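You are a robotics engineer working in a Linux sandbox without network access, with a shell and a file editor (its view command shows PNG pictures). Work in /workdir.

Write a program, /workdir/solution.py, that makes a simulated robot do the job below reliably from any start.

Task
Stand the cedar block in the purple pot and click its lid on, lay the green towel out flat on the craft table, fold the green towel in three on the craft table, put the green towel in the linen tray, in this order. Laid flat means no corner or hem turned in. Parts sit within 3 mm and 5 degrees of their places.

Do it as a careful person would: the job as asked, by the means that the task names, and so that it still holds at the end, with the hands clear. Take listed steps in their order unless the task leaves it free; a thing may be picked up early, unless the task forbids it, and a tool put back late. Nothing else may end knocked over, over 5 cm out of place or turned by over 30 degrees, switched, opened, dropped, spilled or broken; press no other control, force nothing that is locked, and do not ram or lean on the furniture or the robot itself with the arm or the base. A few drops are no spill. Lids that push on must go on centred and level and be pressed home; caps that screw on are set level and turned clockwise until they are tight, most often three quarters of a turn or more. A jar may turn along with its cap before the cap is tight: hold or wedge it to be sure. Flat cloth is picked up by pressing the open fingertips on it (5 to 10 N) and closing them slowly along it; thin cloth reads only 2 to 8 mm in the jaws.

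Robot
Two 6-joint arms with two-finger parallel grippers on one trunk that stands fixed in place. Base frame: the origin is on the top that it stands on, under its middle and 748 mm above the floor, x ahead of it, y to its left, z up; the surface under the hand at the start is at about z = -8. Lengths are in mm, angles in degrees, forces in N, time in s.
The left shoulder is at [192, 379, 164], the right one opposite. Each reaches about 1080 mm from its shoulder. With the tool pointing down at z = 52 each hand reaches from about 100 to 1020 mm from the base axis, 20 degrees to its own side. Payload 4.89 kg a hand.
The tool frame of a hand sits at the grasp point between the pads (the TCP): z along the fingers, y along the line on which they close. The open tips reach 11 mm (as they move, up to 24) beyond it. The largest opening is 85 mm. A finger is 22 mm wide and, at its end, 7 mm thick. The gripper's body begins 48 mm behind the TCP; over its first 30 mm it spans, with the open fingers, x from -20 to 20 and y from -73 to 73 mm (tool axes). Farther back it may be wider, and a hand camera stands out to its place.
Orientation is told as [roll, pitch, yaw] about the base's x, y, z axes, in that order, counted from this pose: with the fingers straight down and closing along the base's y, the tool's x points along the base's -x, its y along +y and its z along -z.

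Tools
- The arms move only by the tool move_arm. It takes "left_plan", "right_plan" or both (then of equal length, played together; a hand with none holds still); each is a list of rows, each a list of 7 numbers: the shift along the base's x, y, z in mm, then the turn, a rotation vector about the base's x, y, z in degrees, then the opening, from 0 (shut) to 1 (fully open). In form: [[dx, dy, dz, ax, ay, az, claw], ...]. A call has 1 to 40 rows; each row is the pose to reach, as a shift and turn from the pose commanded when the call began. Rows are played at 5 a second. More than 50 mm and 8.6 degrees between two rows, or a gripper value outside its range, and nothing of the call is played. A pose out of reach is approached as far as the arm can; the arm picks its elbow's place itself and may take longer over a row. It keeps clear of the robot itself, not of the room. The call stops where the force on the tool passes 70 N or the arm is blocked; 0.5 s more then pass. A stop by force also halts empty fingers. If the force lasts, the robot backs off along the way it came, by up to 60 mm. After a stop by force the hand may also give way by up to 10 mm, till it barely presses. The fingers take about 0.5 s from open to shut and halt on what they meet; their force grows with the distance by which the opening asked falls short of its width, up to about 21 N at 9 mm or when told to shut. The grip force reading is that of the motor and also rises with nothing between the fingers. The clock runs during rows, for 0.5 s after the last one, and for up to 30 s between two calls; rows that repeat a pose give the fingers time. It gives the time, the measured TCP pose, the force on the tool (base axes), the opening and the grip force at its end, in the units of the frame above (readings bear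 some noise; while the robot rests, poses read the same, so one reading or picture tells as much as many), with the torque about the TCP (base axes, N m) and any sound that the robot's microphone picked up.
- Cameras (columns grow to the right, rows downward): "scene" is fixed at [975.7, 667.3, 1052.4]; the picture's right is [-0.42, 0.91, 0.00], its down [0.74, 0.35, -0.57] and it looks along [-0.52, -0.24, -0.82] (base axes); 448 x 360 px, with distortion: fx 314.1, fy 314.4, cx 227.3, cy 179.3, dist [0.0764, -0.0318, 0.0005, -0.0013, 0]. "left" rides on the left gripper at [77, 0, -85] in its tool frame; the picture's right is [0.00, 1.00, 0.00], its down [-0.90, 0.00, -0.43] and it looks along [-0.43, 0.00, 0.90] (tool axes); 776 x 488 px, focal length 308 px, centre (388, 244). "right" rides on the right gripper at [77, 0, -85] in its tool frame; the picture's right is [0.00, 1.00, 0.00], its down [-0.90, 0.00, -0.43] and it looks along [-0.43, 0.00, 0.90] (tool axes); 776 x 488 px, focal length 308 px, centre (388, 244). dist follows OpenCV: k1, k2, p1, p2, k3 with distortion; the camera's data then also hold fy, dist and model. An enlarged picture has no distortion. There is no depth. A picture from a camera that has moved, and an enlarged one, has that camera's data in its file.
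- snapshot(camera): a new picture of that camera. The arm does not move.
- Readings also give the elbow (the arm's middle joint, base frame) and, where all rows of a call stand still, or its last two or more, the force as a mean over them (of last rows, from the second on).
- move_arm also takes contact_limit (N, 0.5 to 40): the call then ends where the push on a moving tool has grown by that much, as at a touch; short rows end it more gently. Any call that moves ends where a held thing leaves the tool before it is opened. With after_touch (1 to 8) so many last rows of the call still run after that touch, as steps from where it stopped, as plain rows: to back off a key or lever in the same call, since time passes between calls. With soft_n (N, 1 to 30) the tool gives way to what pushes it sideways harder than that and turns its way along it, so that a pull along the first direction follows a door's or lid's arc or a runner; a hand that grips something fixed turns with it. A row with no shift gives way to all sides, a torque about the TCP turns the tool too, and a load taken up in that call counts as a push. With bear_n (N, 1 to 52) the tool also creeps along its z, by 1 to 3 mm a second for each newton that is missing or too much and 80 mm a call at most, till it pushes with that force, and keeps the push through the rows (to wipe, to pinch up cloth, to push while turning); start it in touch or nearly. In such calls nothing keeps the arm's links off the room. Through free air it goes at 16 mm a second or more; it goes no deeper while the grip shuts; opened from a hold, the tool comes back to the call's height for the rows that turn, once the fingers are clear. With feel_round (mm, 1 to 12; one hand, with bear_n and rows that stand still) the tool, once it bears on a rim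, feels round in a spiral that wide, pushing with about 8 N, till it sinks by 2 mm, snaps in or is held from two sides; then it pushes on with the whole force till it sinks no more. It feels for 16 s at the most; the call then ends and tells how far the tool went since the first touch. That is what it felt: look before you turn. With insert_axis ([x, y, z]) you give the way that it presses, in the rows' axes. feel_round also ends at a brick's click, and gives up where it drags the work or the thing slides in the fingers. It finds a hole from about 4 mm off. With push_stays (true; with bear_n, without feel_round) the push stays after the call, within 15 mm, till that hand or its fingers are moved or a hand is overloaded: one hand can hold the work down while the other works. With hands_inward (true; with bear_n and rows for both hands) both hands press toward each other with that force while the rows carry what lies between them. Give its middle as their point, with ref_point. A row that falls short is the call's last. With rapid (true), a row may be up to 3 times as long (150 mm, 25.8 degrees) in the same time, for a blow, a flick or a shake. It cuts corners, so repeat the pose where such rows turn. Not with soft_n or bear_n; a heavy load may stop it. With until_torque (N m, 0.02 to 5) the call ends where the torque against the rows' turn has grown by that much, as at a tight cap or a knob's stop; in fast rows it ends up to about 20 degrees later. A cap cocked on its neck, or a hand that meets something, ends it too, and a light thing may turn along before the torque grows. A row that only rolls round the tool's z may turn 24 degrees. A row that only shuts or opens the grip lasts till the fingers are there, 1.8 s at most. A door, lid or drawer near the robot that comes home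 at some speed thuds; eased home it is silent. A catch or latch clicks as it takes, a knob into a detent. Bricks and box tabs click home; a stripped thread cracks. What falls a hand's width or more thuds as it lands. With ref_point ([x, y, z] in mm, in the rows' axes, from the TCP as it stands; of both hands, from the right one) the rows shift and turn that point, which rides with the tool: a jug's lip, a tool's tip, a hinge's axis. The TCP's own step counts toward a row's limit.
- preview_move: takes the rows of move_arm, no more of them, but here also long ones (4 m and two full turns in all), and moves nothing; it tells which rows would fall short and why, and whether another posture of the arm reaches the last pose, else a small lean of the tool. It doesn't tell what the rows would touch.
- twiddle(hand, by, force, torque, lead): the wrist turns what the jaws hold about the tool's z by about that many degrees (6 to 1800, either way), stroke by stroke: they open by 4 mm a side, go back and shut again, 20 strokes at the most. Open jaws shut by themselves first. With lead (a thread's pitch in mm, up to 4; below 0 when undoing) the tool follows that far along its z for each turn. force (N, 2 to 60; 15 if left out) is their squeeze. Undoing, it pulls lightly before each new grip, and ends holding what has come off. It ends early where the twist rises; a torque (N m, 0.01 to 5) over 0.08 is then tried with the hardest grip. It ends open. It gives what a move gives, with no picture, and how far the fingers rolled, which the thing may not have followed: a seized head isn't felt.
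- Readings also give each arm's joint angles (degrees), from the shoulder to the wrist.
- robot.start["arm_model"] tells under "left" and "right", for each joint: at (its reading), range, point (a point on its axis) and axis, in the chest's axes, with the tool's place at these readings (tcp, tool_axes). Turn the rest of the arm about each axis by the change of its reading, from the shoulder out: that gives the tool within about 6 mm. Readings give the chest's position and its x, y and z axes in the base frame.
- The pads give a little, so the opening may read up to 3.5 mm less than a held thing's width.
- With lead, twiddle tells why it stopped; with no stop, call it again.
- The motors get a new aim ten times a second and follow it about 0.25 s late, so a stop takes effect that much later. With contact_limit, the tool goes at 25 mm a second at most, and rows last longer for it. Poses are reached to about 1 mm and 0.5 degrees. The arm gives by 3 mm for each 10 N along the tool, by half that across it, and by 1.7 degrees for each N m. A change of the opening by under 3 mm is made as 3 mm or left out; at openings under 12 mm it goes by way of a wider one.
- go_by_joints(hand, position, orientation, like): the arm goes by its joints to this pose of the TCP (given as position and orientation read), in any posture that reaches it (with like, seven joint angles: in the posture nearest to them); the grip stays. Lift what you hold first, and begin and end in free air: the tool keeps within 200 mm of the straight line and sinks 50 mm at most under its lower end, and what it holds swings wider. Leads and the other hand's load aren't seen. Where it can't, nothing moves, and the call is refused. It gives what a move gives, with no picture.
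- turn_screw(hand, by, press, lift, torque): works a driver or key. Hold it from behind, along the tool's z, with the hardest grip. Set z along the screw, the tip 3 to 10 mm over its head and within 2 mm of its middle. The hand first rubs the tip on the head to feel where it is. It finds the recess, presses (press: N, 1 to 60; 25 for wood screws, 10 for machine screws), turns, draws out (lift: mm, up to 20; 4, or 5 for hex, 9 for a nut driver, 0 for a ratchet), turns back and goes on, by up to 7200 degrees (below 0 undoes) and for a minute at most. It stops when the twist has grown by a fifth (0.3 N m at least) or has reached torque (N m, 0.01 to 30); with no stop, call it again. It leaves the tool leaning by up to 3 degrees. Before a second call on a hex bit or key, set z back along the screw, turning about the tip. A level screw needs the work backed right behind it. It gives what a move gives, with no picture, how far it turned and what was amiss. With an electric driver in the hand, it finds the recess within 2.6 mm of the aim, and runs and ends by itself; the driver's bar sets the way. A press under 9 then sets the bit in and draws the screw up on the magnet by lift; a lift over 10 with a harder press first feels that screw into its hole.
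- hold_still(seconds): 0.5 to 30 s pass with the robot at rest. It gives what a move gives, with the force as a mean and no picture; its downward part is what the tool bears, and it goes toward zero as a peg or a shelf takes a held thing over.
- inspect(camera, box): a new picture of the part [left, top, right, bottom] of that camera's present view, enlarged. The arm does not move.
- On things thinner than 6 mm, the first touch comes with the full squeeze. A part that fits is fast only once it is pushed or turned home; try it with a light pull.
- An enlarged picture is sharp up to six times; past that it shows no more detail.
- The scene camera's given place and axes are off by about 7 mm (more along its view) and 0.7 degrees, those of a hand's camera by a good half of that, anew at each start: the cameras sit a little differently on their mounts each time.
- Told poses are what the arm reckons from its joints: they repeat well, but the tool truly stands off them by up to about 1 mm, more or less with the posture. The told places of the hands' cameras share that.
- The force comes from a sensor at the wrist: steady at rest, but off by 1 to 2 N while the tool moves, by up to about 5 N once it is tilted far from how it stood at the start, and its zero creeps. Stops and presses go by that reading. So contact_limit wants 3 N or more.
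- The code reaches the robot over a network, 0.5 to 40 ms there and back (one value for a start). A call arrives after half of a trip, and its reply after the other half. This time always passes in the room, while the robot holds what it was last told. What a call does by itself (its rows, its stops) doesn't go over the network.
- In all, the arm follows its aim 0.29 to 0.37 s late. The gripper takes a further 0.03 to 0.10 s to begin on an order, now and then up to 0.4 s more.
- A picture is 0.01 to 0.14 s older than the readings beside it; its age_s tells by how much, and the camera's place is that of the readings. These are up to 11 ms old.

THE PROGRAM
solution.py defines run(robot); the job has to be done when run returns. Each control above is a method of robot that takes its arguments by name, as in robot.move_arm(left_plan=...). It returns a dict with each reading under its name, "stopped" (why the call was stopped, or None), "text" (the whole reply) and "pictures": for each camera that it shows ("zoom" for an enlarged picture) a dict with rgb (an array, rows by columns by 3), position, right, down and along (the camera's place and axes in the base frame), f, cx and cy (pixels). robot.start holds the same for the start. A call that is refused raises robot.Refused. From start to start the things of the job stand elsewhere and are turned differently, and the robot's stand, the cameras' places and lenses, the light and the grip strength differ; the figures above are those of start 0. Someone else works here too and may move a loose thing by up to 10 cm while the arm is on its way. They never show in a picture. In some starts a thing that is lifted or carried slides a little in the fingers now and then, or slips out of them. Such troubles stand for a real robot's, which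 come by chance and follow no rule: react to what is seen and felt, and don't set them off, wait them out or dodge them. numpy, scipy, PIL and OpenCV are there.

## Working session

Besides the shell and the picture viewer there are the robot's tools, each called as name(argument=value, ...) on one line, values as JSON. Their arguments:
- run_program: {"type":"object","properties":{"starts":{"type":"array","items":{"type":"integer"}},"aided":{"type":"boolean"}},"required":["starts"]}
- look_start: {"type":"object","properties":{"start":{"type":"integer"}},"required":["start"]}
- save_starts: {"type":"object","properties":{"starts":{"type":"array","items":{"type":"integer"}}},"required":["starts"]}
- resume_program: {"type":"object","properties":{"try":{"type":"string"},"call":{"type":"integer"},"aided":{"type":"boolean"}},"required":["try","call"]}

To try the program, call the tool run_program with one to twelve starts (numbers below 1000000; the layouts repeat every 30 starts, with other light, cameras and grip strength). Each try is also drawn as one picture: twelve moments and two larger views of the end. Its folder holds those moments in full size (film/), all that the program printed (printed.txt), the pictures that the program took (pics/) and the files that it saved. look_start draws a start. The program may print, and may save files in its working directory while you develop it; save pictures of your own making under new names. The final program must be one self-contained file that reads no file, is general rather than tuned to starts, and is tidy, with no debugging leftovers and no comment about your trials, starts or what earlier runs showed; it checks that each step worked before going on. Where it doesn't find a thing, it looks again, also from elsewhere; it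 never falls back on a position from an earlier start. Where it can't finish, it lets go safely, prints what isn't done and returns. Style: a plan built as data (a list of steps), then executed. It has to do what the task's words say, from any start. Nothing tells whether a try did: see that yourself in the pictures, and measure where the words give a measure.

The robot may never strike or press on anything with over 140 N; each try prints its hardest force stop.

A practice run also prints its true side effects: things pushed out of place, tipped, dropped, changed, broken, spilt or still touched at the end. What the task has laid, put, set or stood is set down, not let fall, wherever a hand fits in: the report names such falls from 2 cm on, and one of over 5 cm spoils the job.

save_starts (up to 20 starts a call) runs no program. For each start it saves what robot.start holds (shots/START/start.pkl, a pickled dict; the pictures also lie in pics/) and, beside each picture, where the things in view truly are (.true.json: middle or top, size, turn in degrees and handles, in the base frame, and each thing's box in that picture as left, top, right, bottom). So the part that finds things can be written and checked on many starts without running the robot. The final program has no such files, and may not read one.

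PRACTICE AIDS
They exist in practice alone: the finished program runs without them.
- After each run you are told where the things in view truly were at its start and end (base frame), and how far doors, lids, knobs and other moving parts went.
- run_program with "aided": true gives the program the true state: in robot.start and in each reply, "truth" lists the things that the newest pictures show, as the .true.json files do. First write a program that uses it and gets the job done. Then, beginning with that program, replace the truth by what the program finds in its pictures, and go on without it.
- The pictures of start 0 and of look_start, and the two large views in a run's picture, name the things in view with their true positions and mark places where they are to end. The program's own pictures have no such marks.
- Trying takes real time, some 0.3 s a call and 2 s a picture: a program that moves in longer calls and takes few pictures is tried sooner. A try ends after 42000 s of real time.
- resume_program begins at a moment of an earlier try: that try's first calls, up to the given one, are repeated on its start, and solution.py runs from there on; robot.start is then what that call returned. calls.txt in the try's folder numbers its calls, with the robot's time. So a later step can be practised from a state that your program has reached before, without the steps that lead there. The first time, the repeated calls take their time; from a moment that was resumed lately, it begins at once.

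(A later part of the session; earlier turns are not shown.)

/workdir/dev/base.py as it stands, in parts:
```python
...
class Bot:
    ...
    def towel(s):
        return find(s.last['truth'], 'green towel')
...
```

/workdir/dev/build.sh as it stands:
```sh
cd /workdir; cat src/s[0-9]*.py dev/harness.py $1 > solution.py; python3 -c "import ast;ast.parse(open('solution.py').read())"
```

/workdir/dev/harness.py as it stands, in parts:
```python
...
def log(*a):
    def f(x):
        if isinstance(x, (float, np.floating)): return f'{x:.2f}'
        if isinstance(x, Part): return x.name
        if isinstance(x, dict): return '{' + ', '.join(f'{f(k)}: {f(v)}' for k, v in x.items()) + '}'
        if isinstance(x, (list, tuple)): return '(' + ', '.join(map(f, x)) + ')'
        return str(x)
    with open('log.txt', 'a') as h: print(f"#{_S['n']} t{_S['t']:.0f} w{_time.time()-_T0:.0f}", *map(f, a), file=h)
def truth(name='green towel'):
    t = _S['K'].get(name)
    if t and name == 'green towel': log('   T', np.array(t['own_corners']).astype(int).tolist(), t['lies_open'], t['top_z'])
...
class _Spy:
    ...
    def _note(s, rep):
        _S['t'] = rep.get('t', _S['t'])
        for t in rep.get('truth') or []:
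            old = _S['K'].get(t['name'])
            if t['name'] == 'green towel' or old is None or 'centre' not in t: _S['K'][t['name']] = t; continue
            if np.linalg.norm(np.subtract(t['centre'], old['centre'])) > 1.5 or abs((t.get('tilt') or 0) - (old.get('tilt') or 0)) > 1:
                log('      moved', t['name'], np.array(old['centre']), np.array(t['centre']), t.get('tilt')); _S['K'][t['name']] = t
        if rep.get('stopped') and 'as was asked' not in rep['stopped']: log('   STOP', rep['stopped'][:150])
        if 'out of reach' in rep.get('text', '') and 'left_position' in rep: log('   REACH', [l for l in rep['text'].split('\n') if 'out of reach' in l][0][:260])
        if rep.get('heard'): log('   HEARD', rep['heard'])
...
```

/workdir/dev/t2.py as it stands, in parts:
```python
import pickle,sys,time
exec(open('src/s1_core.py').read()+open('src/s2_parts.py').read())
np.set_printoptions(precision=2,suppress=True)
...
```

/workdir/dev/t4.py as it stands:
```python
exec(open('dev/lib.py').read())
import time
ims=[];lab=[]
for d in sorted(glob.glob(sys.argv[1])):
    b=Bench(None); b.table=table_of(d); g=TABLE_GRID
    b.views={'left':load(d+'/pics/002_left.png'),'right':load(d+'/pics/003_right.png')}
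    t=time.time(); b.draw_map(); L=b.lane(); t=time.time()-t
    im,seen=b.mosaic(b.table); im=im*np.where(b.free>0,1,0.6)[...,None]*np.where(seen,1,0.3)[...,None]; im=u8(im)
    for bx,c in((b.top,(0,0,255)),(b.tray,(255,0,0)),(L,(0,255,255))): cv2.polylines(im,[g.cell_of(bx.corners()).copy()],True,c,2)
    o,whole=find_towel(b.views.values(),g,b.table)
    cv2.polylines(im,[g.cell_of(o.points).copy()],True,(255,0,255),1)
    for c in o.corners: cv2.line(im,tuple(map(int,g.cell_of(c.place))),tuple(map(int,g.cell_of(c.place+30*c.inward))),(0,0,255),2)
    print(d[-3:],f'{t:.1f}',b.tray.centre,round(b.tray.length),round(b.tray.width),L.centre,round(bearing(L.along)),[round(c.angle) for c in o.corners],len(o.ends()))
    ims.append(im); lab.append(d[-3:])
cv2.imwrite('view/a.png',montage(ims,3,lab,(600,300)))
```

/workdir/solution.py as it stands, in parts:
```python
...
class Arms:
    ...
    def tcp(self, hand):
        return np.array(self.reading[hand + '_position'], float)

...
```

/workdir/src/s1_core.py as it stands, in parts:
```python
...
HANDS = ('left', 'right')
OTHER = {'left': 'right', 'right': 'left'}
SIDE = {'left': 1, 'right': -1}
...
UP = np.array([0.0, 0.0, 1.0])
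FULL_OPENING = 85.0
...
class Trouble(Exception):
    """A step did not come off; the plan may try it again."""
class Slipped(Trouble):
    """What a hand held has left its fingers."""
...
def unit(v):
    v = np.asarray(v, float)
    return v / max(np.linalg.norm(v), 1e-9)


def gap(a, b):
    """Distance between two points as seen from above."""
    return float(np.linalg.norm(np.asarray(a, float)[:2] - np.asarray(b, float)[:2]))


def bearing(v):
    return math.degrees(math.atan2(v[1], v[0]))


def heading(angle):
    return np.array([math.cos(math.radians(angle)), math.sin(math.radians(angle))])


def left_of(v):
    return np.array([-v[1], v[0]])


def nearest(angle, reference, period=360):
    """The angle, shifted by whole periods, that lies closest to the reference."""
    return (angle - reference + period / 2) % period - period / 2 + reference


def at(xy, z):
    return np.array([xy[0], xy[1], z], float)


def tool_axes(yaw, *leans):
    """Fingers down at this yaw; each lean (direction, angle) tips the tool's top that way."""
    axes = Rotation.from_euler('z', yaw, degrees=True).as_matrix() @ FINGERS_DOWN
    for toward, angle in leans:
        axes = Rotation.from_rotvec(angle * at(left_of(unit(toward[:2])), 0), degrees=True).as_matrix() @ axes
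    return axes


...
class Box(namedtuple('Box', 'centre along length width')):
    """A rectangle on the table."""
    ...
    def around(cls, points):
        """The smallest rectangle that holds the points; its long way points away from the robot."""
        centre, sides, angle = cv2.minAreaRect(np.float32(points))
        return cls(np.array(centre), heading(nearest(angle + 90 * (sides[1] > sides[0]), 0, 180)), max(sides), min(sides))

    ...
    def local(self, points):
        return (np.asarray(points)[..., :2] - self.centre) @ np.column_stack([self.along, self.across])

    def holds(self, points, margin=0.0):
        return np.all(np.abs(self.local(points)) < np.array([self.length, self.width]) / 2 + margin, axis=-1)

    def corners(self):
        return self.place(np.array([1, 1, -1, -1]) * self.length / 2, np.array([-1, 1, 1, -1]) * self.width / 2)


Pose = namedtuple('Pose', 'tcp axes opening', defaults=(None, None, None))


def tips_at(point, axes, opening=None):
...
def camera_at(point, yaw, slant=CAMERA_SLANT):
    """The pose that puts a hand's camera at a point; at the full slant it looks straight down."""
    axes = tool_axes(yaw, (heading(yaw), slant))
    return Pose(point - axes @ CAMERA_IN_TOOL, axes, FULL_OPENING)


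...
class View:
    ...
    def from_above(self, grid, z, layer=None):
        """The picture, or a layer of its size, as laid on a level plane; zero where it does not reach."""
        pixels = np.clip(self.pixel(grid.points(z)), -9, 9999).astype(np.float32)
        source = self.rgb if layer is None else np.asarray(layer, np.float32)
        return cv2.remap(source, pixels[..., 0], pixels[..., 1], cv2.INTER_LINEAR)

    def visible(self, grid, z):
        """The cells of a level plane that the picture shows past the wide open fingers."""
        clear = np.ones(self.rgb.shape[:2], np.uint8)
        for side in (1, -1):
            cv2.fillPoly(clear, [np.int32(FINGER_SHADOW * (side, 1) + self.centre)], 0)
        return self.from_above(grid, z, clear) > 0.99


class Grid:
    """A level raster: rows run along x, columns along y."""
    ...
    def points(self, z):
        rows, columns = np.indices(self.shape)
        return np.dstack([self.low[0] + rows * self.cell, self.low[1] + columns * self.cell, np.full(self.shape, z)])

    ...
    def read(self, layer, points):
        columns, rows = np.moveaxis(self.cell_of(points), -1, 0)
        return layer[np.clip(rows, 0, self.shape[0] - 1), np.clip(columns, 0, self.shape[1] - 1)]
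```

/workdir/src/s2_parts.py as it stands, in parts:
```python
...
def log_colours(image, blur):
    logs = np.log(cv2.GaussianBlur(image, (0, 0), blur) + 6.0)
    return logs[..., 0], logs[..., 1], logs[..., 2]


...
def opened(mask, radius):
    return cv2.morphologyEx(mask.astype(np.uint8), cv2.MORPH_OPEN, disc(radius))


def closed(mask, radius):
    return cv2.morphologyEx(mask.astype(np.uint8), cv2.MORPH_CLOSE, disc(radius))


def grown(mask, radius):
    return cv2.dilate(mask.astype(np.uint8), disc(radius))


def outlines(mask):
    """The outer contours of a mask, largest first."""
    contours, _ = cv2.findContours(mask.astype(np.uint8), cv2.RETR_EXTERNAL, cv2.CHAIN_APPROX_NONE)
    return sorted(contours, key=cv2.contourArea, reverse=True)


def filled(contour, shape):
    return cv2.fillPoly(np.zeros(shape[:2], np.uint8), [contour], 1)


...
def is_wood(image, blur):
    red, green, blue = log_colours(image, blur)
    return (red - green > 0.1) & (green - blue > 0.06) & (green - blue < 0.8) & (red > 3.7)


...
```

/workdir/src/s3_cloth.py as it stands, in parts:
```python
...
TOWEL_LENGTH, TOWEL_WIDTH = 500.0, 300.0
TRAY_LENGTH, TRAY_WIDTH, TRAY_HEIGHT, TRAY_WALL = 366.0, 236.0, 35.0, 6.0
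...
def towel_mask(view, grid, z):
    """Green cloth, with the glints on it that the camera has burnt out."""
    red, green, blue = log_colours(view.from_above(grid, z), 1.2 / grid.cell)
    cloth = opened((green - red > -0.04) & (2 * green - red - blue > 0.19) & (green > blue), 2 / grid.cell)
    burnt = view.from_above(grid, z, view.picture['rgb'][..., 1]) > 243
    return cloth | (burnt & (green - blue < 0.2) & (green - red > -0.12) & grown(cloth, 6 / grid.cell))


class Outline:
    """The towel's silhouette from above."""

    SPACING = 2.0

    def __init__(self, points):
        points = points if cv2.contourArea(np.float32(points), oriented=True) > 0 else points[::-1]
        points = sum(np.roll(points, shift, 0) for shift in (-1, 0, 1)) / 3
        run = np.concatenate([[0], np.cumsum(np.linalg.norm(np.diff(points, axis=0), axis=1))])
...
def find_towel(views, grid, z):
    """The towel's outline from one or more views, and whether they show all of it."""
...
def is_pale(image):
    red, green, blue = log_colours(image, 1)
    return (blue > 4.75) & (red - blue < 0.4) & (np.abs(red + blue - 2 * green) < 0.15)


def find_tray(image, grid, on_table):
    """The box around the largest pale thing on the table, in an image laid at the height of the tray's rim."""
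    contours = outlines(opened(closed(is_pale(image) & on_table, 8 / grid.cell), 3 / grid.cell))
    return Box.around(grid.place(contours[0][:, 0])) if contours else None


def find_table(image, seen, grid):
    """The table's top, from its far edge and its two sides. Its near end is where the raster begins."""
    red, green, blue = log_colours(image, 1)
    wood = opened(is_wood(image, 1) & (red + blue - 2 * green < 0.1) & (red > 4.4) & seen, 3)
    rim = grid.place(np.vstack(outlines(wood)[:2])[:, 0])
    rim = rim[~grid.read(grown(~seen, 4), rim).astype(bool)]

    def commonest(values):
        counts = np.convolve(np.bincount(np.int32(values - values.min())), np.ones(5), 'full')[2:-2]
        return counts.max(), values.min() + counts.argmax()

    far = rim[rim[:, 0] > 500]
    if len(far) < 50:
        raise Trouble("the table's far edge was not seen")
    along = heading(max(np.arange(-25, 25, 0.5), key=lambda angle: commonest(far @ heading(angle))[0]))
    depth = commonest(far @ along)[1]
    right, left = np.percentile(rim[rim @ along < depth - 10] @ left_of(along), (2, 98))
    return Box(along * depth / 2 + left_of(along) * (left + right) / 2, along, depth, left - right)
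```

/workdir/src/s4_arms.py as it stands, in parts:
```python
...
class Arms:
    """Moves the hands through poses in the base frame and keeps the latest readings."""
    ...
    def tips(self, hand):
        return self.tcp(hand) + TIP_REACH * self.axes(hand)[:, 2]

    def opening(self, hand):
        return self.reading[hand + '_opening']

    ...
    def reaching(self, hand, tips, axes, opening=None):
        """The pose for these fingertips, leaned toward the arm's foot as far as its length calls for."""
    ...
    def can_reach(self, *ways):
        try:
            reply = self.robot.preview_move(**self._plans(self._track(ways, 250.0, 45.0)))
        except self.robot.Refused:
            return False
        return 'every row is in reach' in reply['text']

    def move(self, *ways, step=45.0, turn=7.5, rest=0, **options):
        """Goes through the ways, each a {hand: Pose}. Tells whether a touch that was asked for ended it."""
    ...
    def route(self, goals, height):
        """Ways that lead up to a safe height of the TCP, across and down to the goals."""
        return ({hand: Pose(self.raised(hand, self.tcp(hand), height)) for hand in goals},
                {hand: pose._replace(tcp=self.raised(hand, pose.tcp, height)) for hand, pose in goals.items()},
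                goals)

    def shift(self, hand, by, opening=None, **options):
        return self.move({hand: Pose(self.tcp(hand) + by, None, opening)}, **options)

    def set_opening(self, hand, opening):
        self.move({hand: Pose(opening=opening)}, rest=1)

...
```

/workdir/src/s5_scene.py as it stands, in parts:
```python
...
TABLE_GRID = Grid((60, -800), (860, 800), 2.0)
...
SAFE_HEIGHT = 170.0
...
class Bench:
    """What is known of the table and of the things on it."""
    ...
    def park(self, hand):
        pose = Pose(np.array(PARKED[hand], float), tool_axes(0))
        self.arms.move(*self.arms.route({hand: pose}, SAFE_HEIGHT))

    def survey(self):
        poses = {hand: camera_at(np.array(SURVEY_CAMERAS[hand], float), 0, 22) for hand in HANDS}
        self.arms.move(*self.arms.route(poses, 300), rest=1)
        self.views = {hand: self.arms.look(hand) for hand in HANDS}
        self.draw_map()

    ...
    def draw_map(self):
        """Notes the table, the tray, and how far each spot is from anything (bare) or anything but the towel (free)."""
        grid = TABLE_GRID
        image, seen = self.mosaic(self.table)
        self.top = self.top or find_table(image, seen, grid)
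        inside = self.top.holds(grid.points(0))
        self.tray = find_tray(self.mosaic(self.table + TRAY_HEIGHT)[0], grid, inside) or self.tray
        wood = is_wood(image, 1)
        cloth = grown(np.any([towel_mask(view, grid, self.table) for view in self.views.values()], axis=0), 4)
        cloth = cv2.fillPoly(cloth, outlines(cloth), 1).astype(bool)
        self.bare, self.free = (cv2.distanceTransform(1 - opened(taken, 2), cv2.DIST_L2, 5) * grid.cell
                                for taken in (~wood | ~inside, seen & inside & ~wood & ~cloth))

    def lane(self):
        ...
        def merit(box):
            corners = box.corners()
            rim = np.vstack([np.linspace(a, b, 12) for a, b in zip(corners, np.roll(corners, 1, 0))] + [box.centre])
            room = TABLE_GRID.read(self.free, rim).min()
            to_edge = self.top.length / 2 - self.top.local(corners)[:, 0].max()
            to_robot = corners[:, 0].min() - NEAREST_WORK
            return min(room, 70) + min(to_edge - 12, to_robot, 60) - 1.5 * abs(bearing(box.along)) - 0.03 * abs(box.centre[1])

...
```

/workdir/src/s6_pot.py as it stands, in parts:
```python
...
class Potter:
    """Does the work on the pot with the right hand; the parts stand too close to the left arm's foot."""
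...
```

View /workdir/view/a.png

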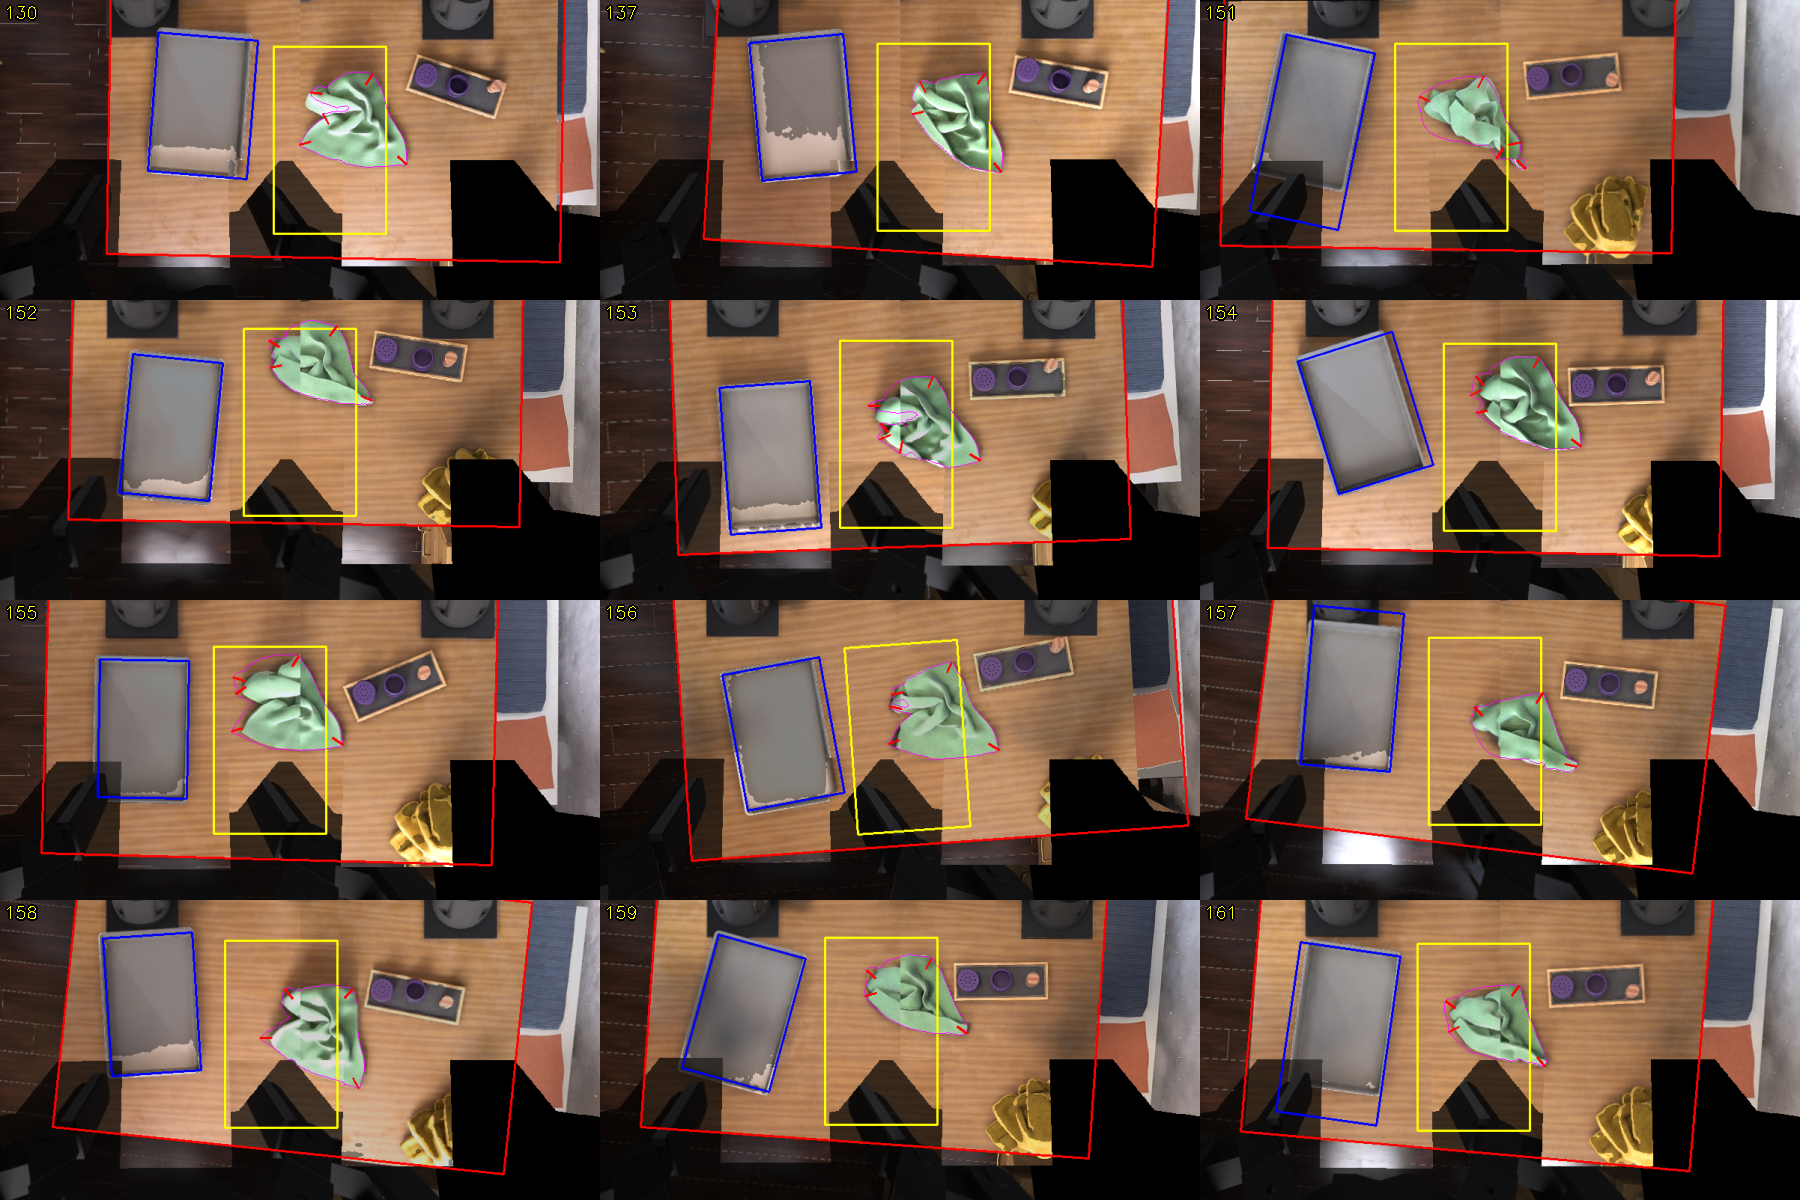

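```bash
cd /workdir && python3 - <<'E'
s=open('src/s3_cloth.py').read()
a=s.index("def find_tray"); b=s.index("def find_table")
s=s[:a]+'''def find_tray(image, grid, on_table):
    """The tray's rim, fitted near the largest pale thing in an image laid at that rim's height."""
    contours = outlines(opened(closed(is_pale(image) & on_table, 8 / grid.cell), 3 / grid.cell))
    if not contours:
        return None
    rough = Box.around(grid.place(contours[0][:, 0]))
    blue = log_colours(image, 0.8)[2]
    centres = rough.place(*np.mgrid[-70:71:2, -40:41:2].reshape(2, -1))
    best, tray = 0.15, None
    for angle in bearing(rough.along) + np.arange(-10, 11):
        inner, outer = (Box(np.zeros(2), heading(angle), TRAY_LENGTH + more, TRAY_WIDTH + more).rim() for more in (-8, 8))
        step = np.clip(grid.read(blue, centres[:, None] + inner) - grid.read(blue, centres[:, None] + outer), -0.1, 0.8)
        contrast = step.mean(1)
        if contrast.max() > best:
            best, tray = contrast.max(), Box(centres[contrast.argmax()], heading(angle), TRAY_LENGTH, TRAY_WIDTH)
    return tray


'''+s[b:]
a=s.index("    burnt = view"); b=s.index("class Outline")
s=s[:a]+'''    burnt = (view.from_above(grid, z, view.picture['rgb'][..., 1]) > 215) & (green - red > -0.13) & (red - blue < 0.3)
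    for patch in outlines(burnt & ~cloth.astype(bool)):
        if cv2.contourArea(patch) * grid.cell ** 2 < 5000:
            glint = filled(patch, grid.shape)
            if cloth[(grown(glint, 3) > glint)].mean() > 0.3:
                cloth |= glint
    return cloth


'''+s[b:]
open('src/s3_cloth.py','w').write(s)
s=open('src/s1_core.py').read()
s=s.replace('''np.array([-1, 1, 1, -1]) * self.width / 2)
''','''np.array([-1, 1, 1, -1]) * self.width / 2)

    def rim(self):
        corners = self.corners()
        return np.vstack([np.linspace(a, b, 20, endpoint=False) for a, b in zip(corners, np.roll(corners, 1, 0))])
''')
open('src/s1_core.py','w').write(s)
s=open('src/s5_scene.py').read()
s=s.replace("""            rim = np.vstack([np.linspace(a, b, 12) for a, b in zip(corners, np.roll(corners, 1, 0))] + [box.centre])
            room = TABLE_GRID.read(self.free, rim).min()""","""            room = TABLE_GRID.read(self.free, np.vstack([box.rim(), box._replace(width=100.0).rim()])).min()""")
s=s.replace("""        wood = is_wood(image, 1)
""","""        wood = is_wood(image, 1)
        if self.tray:
            wood &= ~self.tray.holds(grid.points(0))
            seen |= self.tray.holds(grid.points(0))
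""")
open('src/s5_scene.py','w').write(s)
E
cat > src/s7_towel.py <<'E'
# ---------------------------------------------------------------- the towel

DIAGONAL = math.hypot(TOWEL_LENGTH, TOWEL_WIDTH)
CLOTH = 5.0                 # the height of one layer
HELD_OPENING = 1.7          # the jaws read at least this with cloth between them
CLOTH_GRID = Grid((60, -720), (860, 620), 1.5)
V = dict(style=0, lean=20, iron=25)


class Folder:
    """Does the work on the towel. Heights are those of the fingertips above the table."""

    def __init__(self, arms, bench):
        self.arms, self.bench = arms, bench
        self.lane = None
        self.twist = {}     # for each hand, its yaw less the bearing in which the cloth leaves its fingers

    # ---- looking

    def look(self, hand, place, height=480.0):
        """The towel's outline from above a place, with more pictures if the first does not show it all."""
        arms, table = self.arms, self.bench.table
        views, outline = [], None
        for yaw, back in ((90, -0.25), (90, -0.5), (0, -0.25)):
            yaw = bearing(self.lane.along) - SIDE[hand] * yaw
            pose = camera_at(at(place[:2] - back * height * heading(yaw), table + height), yaw, 22)
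            ways = arms.route({hand: pose}, table + SAFE_HEIGHT)
            if not arms.can_reach(*ways):
                log('look: unreachable', yaw, back)
                continue
            arms.move(*ways, rest=1)
            views.append(arms.look(hand))
            outline, whole = find_towel(views, CLOTH_GRID, table + CLOTH)
            if whole:
                break
        truth()
        return outline

    def stand_aside(self, hand):
        pose = Pose(at(self.lane.place(20, SIDE[hand] * 480), 380), tool_axes(-SIDE[hand] * 45), FULL_OPENING)
        self.arms.move(*self.arms.route({hand: pose}, self.bench.table + SAFE_HEIGHT))

    def find(self):
        """The outline of the towel, wherever it lies, with both hands empty."""
        self.stand_aside('left')
        outline = self.look('right', self.lane.centre)
        if outline is None:
            self.bench.survey()
            outline, _ = find_towel(self.bench.views.values(), CLOTH_GRID, self.bench.table + CLOTH)
        if outline is None:
            raise Trouble('the towel was not found')
        return outline

    def corner_near(self, hand, place, yaw, choose, height=300.0):
        """Looks down on a place and gives the corner of the towel that scores best there."""
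        arms, table = self.arms, self.bench.table
        for turn, slant in ((0, 18), (-45, 18), (45, 18), (0, 0)):
            ways = arms.route({hand: camera_at(at(place, table + height), yaw + turn, slant)}, table + SAFE_HEIGHT)
            if arms.can_reach(*ways):
                arms.move(*ways, rest=1)
                view = arms.look(hand)
                outline, _ = find_towel([view], CLOTH_GRID, table + CLOTH)
                hidden = grown(~view.visible(CLOTH_GRID, table + CLOTH), 10)
                corners = [c for c in outline.corners if not CLOTH_GRID.read(hidden, c.place)] if outline else []
                if corners:
                    corner = max(corners, key=choose)
                    log('corner', hand, corner.place, bearing(corner.inward), corner.angle); truth()
                    return corner
        raise Trouble('no corner of the towel was seen')

    # ---- holding

    def pose(self, hand, place, height, trail, lean=0.0, opening=None, drag=None):
        """A pose with the cloth leaving the fingers along `trail`, and the tool's top leaning the way it drags."""
        axes = tool_axes(bearing(trail) + self.twist[hand], (-trail if drag is None else drag, lean))
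        return self.arms.reaching(hand, at(place, self.bench.table + height), axes, opening)

    def face(self, hand, trail):
        """Chooses which finger is the inner one, so that the hand's camera ends up on its own side."""
        self.twist[hand] = nearest(bearing(trail) + 90, -SIDE[hand] * 70, 180) - bearing(trail)

    def pinch(self, bites, opening=48.0, floor=0.0, push=7, lean=4.0):
        """Pinches up the cloth. Each bite is (place, inward): the inner finger stays at the place, the other slides up."""
        arms = self.arms

        def poses(height, jaws):
            return {hand: self.pose(hand, place - inward * jaws / 2, floor + height, inward, lean, jaws)
                    for hand, (place, inward) in bites.items()}

        arms.move(*arms.route(poses(60, opening), self.bench.table + 130))
        arms.move(poses(14, opening), poses(6, opening), poses(2, opening), step=25)
        closing = [opening] * 3 + list(np.linspace(opening, 0, 11)[1:]) + [0]
        self.bear_and_close(bites, closing, push)
        log('pinch', {hand: (arms.opening(hand), arms.tips(hand)) for hand in bites})
        if any(arms.opening(hand) < HELD_OPENING for hand in bites):
            raise Trouble('the fingers did not catch the towel')

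    def bear_and_close(self, bites, closing, push):
        start = {hand: self.arms.tcp(hand) for hand in bites}
        self.arms.move(*({hand: Pose(start[hand] + at(inward * (closing[0] - jaws) / 2, 0), None, jaws)
                          for hand, (_, inward) in bites.items()} for jaws in closing), bear_n=push)

    def carry(self, *ways, step=25.0, **options):
        touched = self.arms.move(*ways, step=step, **options)
        if any(self.arms.opening(hand) < 1.0 for way in ways for hand in way):
            raise Slipped('the towel slipped from the fingers')
        return touched

    def stretch(self, poses_at, least, most):
        """Draws the hands apart until the cloth between them is taut. Gives their distance."""
        span = 0.0
        for _ in range(3):
            touched = self.carry(poses_at(most), step=5, contact_limit=3)
            before, span = span, gap(self.arms.tips('left'), self.arms.tips('right'))
            log('stretch', touched, span)
            if not touched or span > least or span - before < 8:
                break
        return span

    def release(self, trails, opening=36.0, iron=0.0):
        """Opens the jaws with the inner finger at rest, strokes outward over the hem, and lifts off."""
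        start = {hand: self.arms.tcp(hand) for hand in trails}

        def poses(out, up):
            return {hand: Pose(start[hand] + at(-out * trail, up), None, opening) for hand, trail in trails.items()}

        self.arms.move(poses(opening / 2, 0), step=opening / 6, rest=1)
        self.arms.move(poses(opening / 2 + iron, 0), poses(opening / 2 + iron, 30), poses(opening / 2, 90), step=15)

    # ---- laying it out

    def first_corner(self, outline):
        """Pinches the corner that sticks out farthest from the heap. Gives the hand that holds it."""
        def merit(corner):
            room = TABLE_GRID.read(self.bench.free, corner.place - 10 * corner.inward)
            return gap(corner.place, outline.centre) - 1.5 * max(0, corner.angle - 100) - 8 * max(0, 25 - room)

        rough = max(outline.corners, key=merit)
        hand = 'left' if self.lane.local(rough.place)[1] > -60 else 'right'
        self.stand_aside(OTHER[hand])
        corner = self.corner_near(hand, rough.place, -SIDE[hand] * 45, lambda c: -gap(c.place, rough.place))
        self.face(hand, -self.lane.along)
        self.pinch({hand: (corner.place + 40 * corner.inward, corner.inward)}, 56)
        self.carry({hand: self.pose(hand, corner.place + 60 * corner.inward, 90, corner.inward)},
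                   {hand: self.pose(hand, outline.centre, 330, corner.inward)})
        return hand

    def take_opposite_corner(self, holder):
        """Lets the towel hang and trails it out; the other hand takes its far tip. Gives the span held."""
        lane, helper = self.lane, OTHER[holder]
        out = lane.along
        near = max(-190.0, 235 - lane.centre[0])
        self.carry({holder: self.pose(holder, lane.place(near + 40), 590, -out)},
                   {holder: self.pose(holder, lane.place(near), 590, -out)}, rest=2)
        self.carry({holder: self.pose(holder, lane.place(near + 20), 535, -out)},
                   {holder: self.pose(holder, lane.place(near + 440), 180, -out)})
        held = self.arms.tips(holder)
        tip = self.corner_near(helper, lane.place(near + 40), -SIDE[helper] * 70, lambda c: gap(c.place, held))
        self.face(helper, out)
        self.pinch({helper: (tip.place + 38 * tip.inward, tip.inward)}, 54)

        def apart(span):
            return {holder: self.pose(holder, lane.place(near + 220 + span / 2), 310, -out),
                    helper: self.pose(helper, lane.place(near + 220 - span / 2), 310, out)}

        self.carry({helper: self.pose(helper, tip.place + 50 * tip.inward, 60, tip.inward)}, apart(360))
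        return self.stretch(apart, DIAGONAL - 95, DIAGONAL - 10)

    def take_short_hem(self, holder, span):
        """Lays the towel, held by its diagonal, to one side; the helper changes to the corner next to the holder's."""
        arms, lane, helper = self.arms, self.lane, OTHER[holder]
        out, side = lane.along, SIDE[holder]
        middle = lane.local((arms.tips('left') + arms.tips('right')) / 2)[0]

        def line(leftward, height):
            return {holder: self.pose(holder, lane.place(middle + span / 2 - 6, side * leftward), height, -out),
                    helper: self.pose(helper, lane.place(middle - span / 2 + 6, side * leftward), height, out)}

        self.carry(line(-135, 280), step=20, rest=2)
        self.carry(line(-120, 225), line(95, 35), step=20)
        self.release({helper: out})
        held = arms.tips(holder)[:2]
        expected = held - 135 * out - side * 235 * lane.across
        corner = self.corner_near(helper, expected, -SIDE[helper] * 70,
                                  lambda c: -gap(c.place, expected) - 2 * abs(c.angle - 90))
        if not 170 < gap(corner.place, held) < TOWEL_WIDTH + 10:
            raise Trouble('the corner next to the held one was not found')
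        self.face(helper, corner.inward)
        self.pinch({helper: (corner.place + 36 * corner.inward, corner.inward)})
        return {holder: unit(-out - side * lane.across), helper: unit(-out + side * lane.across)}

    def lay(self, trails, way, span, inset):
        """Lifts the towel by a short hem and trails it out along the lane, outward (way 1) or inward (-1)."""
        arms, lane = self.arms, self.lane
        hang = TOWEL_LENGTH - inset
        end = TOWEL_LENGTH / 2 - inset

        def hem(ahead, height, lean=0.0, width=None):
            return {hand: self.pose(hand, lane.place(way * ahead, SIDE[hand] * (width or span) / 2), height,
                                    trails[hand], lean, drag=way * lane.along) for hand in HANDS}

        here = way * lane.local((arms.tips('left') + arms.tips('right')) / 2)[0]
        self.carry({hand: Pose(arms.tcp(hand) + 60 * UP) for hand in HANDS})
        if span is None:
            self.carry(hem(here - 120, 300, width=215), hem(-120, hang + 45, width=215))
            span = self.stretch(lambda width: hem(-120, hang + 45, width=width), 235, TOWEL_WIDTH) - 6
        else:
            self.carry(hem(here - 120, 300), hem(-120, hang + 45))
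        start = -TOWEL_LENGTH / 2 + 10
        self.carry(hem(start, hang + 35), step=15, rest=3)
        lean = V['lean'] if way > 0 else 5
        self.carry(hem(start + 12, hang - 20), hem(end - 90, 78, lean), hem(end, 7, lean), step=20)
        log('laid', span); arms.look('left'); truth()
        self.release(trails, iron=V['iron'])

    def lay_from_heap(self, outline):
        holder = self.first_corner(outline)
        for _ in range(3):
            span = self.take_opposite_corner(holder)
            if span > DIAGONAL - 95:
                return self.lay(self.take_short_hem(holder, span), 1, None, 22)
            self.carry({hand: Pose(self.arms.tcp(hand) + at(40 * sign * self.lane.along, -200))
                        for hand, sign in ((holder, -1), (OTHER[holder], 1))})
            self.release({holder: -self.lane.along})
            self.stand_aside(holder)
            holder = OTHER[holder]
        raise Trouble("the towel's diagonal was not found")

    def lay_again(self, end):
        """Takes the towel by both corners of a short hem, given anticlockwise, and lays it anew."""
        first, second = end
        sideways = unit(second.place - first.place)
        inward = left_of(sideways)
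        way = 1 if inward @ self.lane.along < 0 else -1
        corners = dict(zip(('right', 'left')[::way], (first.place, second.place)))
        bites, trails = {}, {}
        slant, deep, wide = [(45, 25, 25), (90, 13, 35), (0, 35, 14)][V['style']]
        for hand in HANDS:
            toward = -SIDE[hand] * way * sideways
            mix = heading(slant)
            bites[hand] = (corners[hand] + deep * inward + wide * toward, mix[0] * inward + mix[1] * toward)
            trails[hand] = -mix[0] * way * self.lane.along - mix[1] * SIDE[hand] * self.lane.across
            self.face(hand, trails[hand])
        self.pinch(bites)
        self.lay(trails, way, gap(self.arms.tips('left'), self.arms.tips('right')) + 2, deep)

    def lay_flat(self):
        self.bench.survey()
        self.lane = self.bench.lane()
        log('lane', self.lane, 'tray', self.bench.tray)
        for attempt in range(3):
            outline = self.find()
            flaw = outline.flaw()
            ends = outline.ends()
            log('state', flaw, len(ends), [(c.place, c.angle) for c in outline.corners])
            if attempt == 0 or not ends:
                self.lay_from_heap(outline)
            else:
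                self.lay_again((min if attempt == 1 else max)(ends, key=lambda end: end[0].place[0] + end[1].place[0]))
        self.find().flaw()


E
cat > src/s9_plan.py <<'E'
def run(robot):
    arms = Arms(robot)
    bench = Bench(arms)
    potter = Potter(arms, bench)
    folder = Folder(arms, bench)
    for step in (bench.feel_table, potter.calibrate, potter.stand_block, potter.click_lid, lambda: bench.park('right'), folder.lay_flat):
        for attempt in range(1 if step == folder.lay_flat else 2):
            try:
                step(); break
            except Trouble as t:
                log('TROUBLE', step.__name__, t); print(t)
                arms.look('right'); arms.look('left'); truth()
                arms.set_opening('right', 85); arms.shift('right', 50 * UP)
E
cat > dev/x.py <<'E'
_run2 = run
def run(robot):
    k = int(abs(robot.start['pictures']['scene']['position'][0])*10)
    V['style'] = k % 3; log('V', V)
    _run2(robot)
E
sed -i "s/if t\['name'\] == 'green towel' or old is None/if t['name'] in ('green towel', 'long divider') or old is None/" dev/harness.py
sh dev/build.sh dev/x.py; python3 dev/t4.py 'runs/016_*' | cut -c1-60
```

```text
130 1.2 [ 341.  -273.4] 366 236 [434.  80.] 0 [105, 88, 97, 
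137 1.1 [ 346.9 -267.9] 366 236 [426.  90.] 0 [116, 127, 93,
151 1.1 [ 358.4 -489.1] 366 236 [ 426. -130.] 0 [121, 145, 1
152 1.1 [ 400.4 -344.1] 366 236 [386.   0.] 0 [145, 86, 131,
153 1.2 [ 471.6 -347.3] 366 236 [418. -10.] 0 [100, 106, 96,
154 1.1 [ 365.2 -370.7] 366 236 [426.   0.] 0 [122, 109, 99,
155 1.1 [ 404.3 -418.1] 366 236 [434. -80.] 0 [120, 86, 100,
156 1.1 [ 419.2 -322.7] 366 236 [426.  20.] 4 [111, 87, 94, 
157 1.1 [ 322.4 -396.5] 366 236 [410. -40.] 0 [117, 73, 107]
158 1.1 [ 338.1 -395.4] 366 236 [418. -50.] 0 [111, 76, 94, 
159 1.1 [ 361.7 -416.8] 366 236 [410. -50.] 0 [107, 143, 78,
161 1.1 [ 374.9 -411.6] 366 236 [418. -70.] 0 [110, 73, 115]
```

run_program(starts=[130,151,152,158], aided=true)

```text
start 130: the program crashed; ended at 161 s after 124 calls; force stops 0; side effects: wj towel is still touched; picture: runs/017_start130/film.png
truly, at the start (base frame, mm): moth guard pot middle [288.0, 413.0, 13.0], turned -108.0 degrees; cedar block middle [290.0, 510.0, 15.0], turned -132.0 degrees; vented lid middle [261.0, 332.0, 12.0], turned -108.0 degrees; green towel middle [356.0, 133.0, 17.0], its own corners [[288.0, 101.0, -3.0], [323.0, 28.0, -3.0], [442.0, 1.0, 15.0], [495.0, 283.0, 7.0]], 34% lying open; craft table top [351.0, 90.0, -6.0], turned -91.0 degrees; linen top [339.0, -274.0, 0.0], turned -95.0 degrees; linen tray middle [339.0, -274.0, 12.0], turned -95.0 degrees
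truly, at the end (base frame, mm): green towel middle [483.0, 117.0, 33.0], its own corners [[433.0, 88.0, -2.0], [203.0, 99.0, 1.0], [653.0, 35.0, -3.0], [684.0, 80.0, 201.0]], 38% lying open; craft table top [351.0, 90.0, -6.0], turned -91.0 degrees; linen top [339.0, -274.0, 0.0], turned -95.0 degrees; little grey board middle [288.0, 413.0, 0.0], turned -108.0 degrees; beige project tray middle [566.0, 86.0, -133.0], turned -91.0 degrees; linen tray middle [339.0, -274.0, 12.0], turned -95.0 degrees
truly, parts that move: bead organiser red lid turns from 0 (shut) to 110 (open) degrees: -0 at the start, -0 to -0 on the way, -0 at the end
a pose was out of reach
Traceback (most recent call last):
  File "solution.py", line 1279, in run
    step(); break
    ~~~~^^
  File "solution.py", line 1265, in lay_flat
    self.lay_from_heap(outline)
    ~~~~~~~~~~~~~~~~~~^^^^^^^^^
  File "solution.py", line 1227, in lay_from_heap
    span = self.take_opposite_corner(holder)
  File "solution.py", line 1168, in take_opposite_corner
    self.pinch({helper: (tip.place + 38 * tip.inward, tip.inward)}, 54)
    ~~~~~~~~~~^^^^^^^^^^^^^^^^^^^^^^^^^^^^^^^^^^^^^^^^^^^^^^^^^^^^^^^^^
  File "solution.py", line 1098, in pinch
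    arms.move(*arms.route(poses(60, opening), self.bench.table + 130))
    ~~~~~~~~~^^^^^^^^^^^^^^^^^^^^^^^^^^^^^^^^^^^^^^^^^^^^^^^^^^^^^^^^^
  File "solution.py", line 649, in move
    raise Trouble('a pose was out of reach')
<run_path>.Trouble: a pose was out of reach

During handling of the above exception, another exception occurred:

Traceback (most recent call last):
  File "solution.py", line 1333, in run
    _run2(robot)
    ~~~~~^^^^^^^
  File "solution.py", line 1324, in run
    try: _run(_Spy(robot))
         ~~~~^^^^^^^^^^^^^
  File "solution.py", line 1283, in run
    arms.set_opening('right', 85); arms.shift('right', 50 * UP)
                                   ~~~~~~~~~~^^^^^^^^^^^^^^^^^^
  File "solution.py", line 675, in shift
    return self.move({hand: Pose(self.tcp(hand) + by, None, opening)}, **options)
           ~~~~~~~~~^^^^^^^^^^^^^^^^^^^^^^^^^^^^^^^^^^^^^^^^^^^^^^^^^^^^^^^^^^^^^
  File "solution.py", line 649, in move
    raise Trouble('a pose was out of reach')
<run_path>.Trouble: a pose was out of reach

start 151: the program ran to its end; ended at 170 s after 114 calls; force stops 0; side effects: none; picture: runs/017_start151/film.png
truly, at the start (base frame, mm): moth guard pot middle [267.0, 193.0, 18.0], turned -84.0 degrees; cedar block middle [280.0, 297.0, 20.0], turned 67.0 degrees; vented lid middle [275.0, 108.0, 17.0], turned -84.0 degrees; green towel middle [366.0, -86.0, 25.0], its own corners [[299.0, -121.0, 2.0], [334.0, -194.0, 2.0], [333.0, -149.0, 73.0], [502.0, 46.0, 29.0]], 22% lying open; linen top [356.0, -490.0, 5.0], turned -102.0 degrees; small yellow t-shirt middle [630.0, 291.0, 31.0], its own corners (two of the hem, then the upper outer ends) [[551.0, 289.0, 0.0], [623.0, 295.0, 0.0], [676.0, 191.0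, 0.0], [578.0, 370.0, 0.0]], the middle of its top edge [713.0, 266.0, 4.0], 21% lying open; linen tray middle [356.0, -490.0, 17.0], turned -102.0 degrees; little grey board middle [267.0, 193.0, 5.0], turned -84.0 degrees; bead organiser red lid middle [834.0, 303.0, 45.0], turned to -0.0 degrees (shut 0.0, open 110.0); white sock roll middle [677.0, 195.0, -107.0], turned 155.0 degrees; pink sock roll middle [674.0, 110.0, -107.0], turned 108.0 degrees
truly, at the end (base frame, mm): moth guard pot middle [266.0, 193.0, 18.0], turned -84.0 degrees; vented lid middle [266.0, 193.0, 36.0], turned -84.0 degrees; green towel middle [240.0, -130.0, 24.0], its own corners [[297.0, -59.0, 14.0], [168.0, -154.0, 2.0], [246.0, -249.0, 5.0], [287.0, -223.0, 26.0]], 20% lying open; craft table top [328.0, -139.0, -1.0], turned -92.0 degrees; linen top [356.0, -490.0, 5.0], turned -102.0 degrees; linen tray middle [356.0, -490.0, 17.0], turned -102.0 degrees
truly, parts that move: bead organiser red lid turns from 0 (shut) to 110 (open) degrees: -0 at the start, -0 to -0 on the way, -0 at the end
what was held slipped from the fingers

start 152: the program ran to its end; ended at 240 s after 166 calls; force stops 0; side effects: none; picture: runs/017_start152/film.png
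truly, at the start (base frame, mm): moth guard pot middle [220.0, 321.0, 18.0], turned 80.0 degrees; cedar block middle [222.0, 390.0, 20.0], turned -99.0 degrees; vented lid middle [196.0, 228.0, 17.0], turned -99.0 degrees; green towel middle [225.0, 34.0, 22.0], its own corners [[156.0, 5.0, 2.0], [194.0, -70.0, 2.0], [210.0, -65.0, 21.0], [327.0, 194.0, 35.0]], 26% lying open; craft table top [255.0, -8.0, -1.0], turned -91.0 degrees; linen top [397.0, -344.0, 5.0], turned -95.0 degrees; linen tray middle [397.0, -344.0, 17.0], turned -95.0 degrees
truly, at the end (base frame, mm): moth guard pot middle [234.0, 338.0, 18.0], turned 142.0 degrees; vented lid middle [234.0, 338.0, 36.0], turned -37.0 degrees; green towel middle [498.0, -109.0, 25.0], its own corners [[503.0, -132.0, 6.0], [464.0, -117.0, 73.0], [384.0, -139.0, 8.0], [609.0, -100.0, 4.0]], 20% lying open; craft table top [255.0, -8.0, -1.0], turned -91.0 degrees; linen top [397.0, -344.0, 5.0], turned -95.0 degrees
truly, parts that move: bead organiser red lid turns from 0 (shut) to 110 (open) degrees: -0 at the start, -0 to -0 on the way, -0 at the end; bead organiser orange lid turns from 0 (shut) to 110 (open) degrees: -0 at the start, -0 to -0 on the way, -0 at the end; bead organiser yellow lid turns from 0 (shut) to 110 (open) degrees: -0 at the start, -0 to -0 on the way, -0 at the end; bead organiser green lid turns from 0 (shut) to 110 (open) degrees: -0 at the start, -0 to -0 on the way, -0 at the end
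the towel slipped from the fingers

start 158: the program ran to its end; ended at 306 s after 158 calls; force stops 0; side effects: none; picture: runs/017_start158/film.png
truly, at the start (base frame, mm): moth guard pot middle [301.0, 300.0, 13.0], turned 160.0 degrees; cedar block middle [331.0, 378.0, 15.0], turned -101.0 degrees; vented lid middle [300.0, 216.0, 12.0], turned -101.0 degrees; green towel middle [379.0, 53.0, 16.0], its own corners [[302.0, 38.0, -3.0], [323.0, -43.0, -3.0], [424.0, -93.0, 23.0], [554.0, 159.0, 9.0]], 34% lying open; craft table top [330.0, -20.0, -6.0], turned -96.0 degrees; linen top [335.0, -395.0, 0.0], turned -86.0 degrees; small yellow t-shirt middle [664.0, 385.0, 26.0], its own corners (two of the hem, then the upper outer ends) [[585.0, 389.0, -5.0], [657.0, 389.0, -5.0], [702.0, 282.0, -5.0], [618.0, 467.0, -5.0]], the middle of its top edge [745.0, 353.0, -1.0], 21% lying open; bead organiser red lid middle [868.0, 382.0, 40.0], turned to -0.0 degrees (shut 0.0, open 110.0); bead organiser orange lid middle [907.0, 377.0, 40.0], turned to -0.0 degrees (shut 0.0, open 110.0); bead organiser yellow lid middle [947.0, 373.0, 40.0], turned to -0.0 degrees (shut 0.0, open 110.0); white sock roll middle [703.0, 286.0, -112.0], turned 151.0 degrees; bead organiser middle [966.0, 373.0, 26.0], turned -6.0 degrees; bead organiser green lid middle [986.0, 369.0, 40.0], turned to -0.0 degrees (shut 0.0, open 110.0); pink sock roll middle [694.0, 201.0, -112.0], turned 104.0 degrees; linen tray middle [335.0, -395.0, 12.0], turned -86.0 degrees; bead organiser blue lid middle [1025.0, 364.0, 40.0], turned to -0.0 degrees (shut 0.0, open 110.0)
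truly, at the end (base frame, mm): moth guard pot middle [301.0, 300.0, 13.0], turned 160.0 degrees; vented lid middle [301.0, 300.0, 31.0], turned -101.0 degrees; green towel middle [417.0, -39.0, -3.0], its own corners [[206.0, 112.0, -3.0], [206.0, -186.0, -3.0], [662.0, -185.0, -3.0], [663.0, 103.0, 8.0]], 97% lying open; craft table top [330.0, -20.0, -6.0], turned -96.0 degrees; linen top [335.0, -395.0, 0.0], turned -86.0 degrees; little grey board middle [316.0, 300.0, 0.0], turned -101.0 degrees; small yellow t-shirt middle [664.0, 385.0, 26.0], its own corners (two of the hem, then the upper outer ends) [[585.0, 389.0, -5.0], [657.0, 389.0, -5.0], [702.0, 282.0, -5.0], [618.0, 467.0, -5.0]], the middle of its top edge [745.0, 353.0, -1.0], 21% lying open
truly, parts that move: bead organiser red lid turns from 0 (shut) to 110 (open) degrees: -0 at the start, -0 to -0 on the way, -0 at the end; bead organiser orange lid turns from 0 (shut) to 110 (open) degrees: -0 at the start, -0 to -0 on the way, -0 at the end; bead organiser yellow lid turns from 0 (shut) to 110 (open) degrees: -0 at the start, -0 to -0 on the way, -0 at the end; bead organiser green lid turns from 0 (shut) to 110 (open) degrees: -0 at the start, -0 to -0 on the way, -0 at the end; bead organiser blue lid turns from 0 (shut) to 110 (open) degrees: -0 at the start, -0 to -0 on the way, -0 at the end
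```

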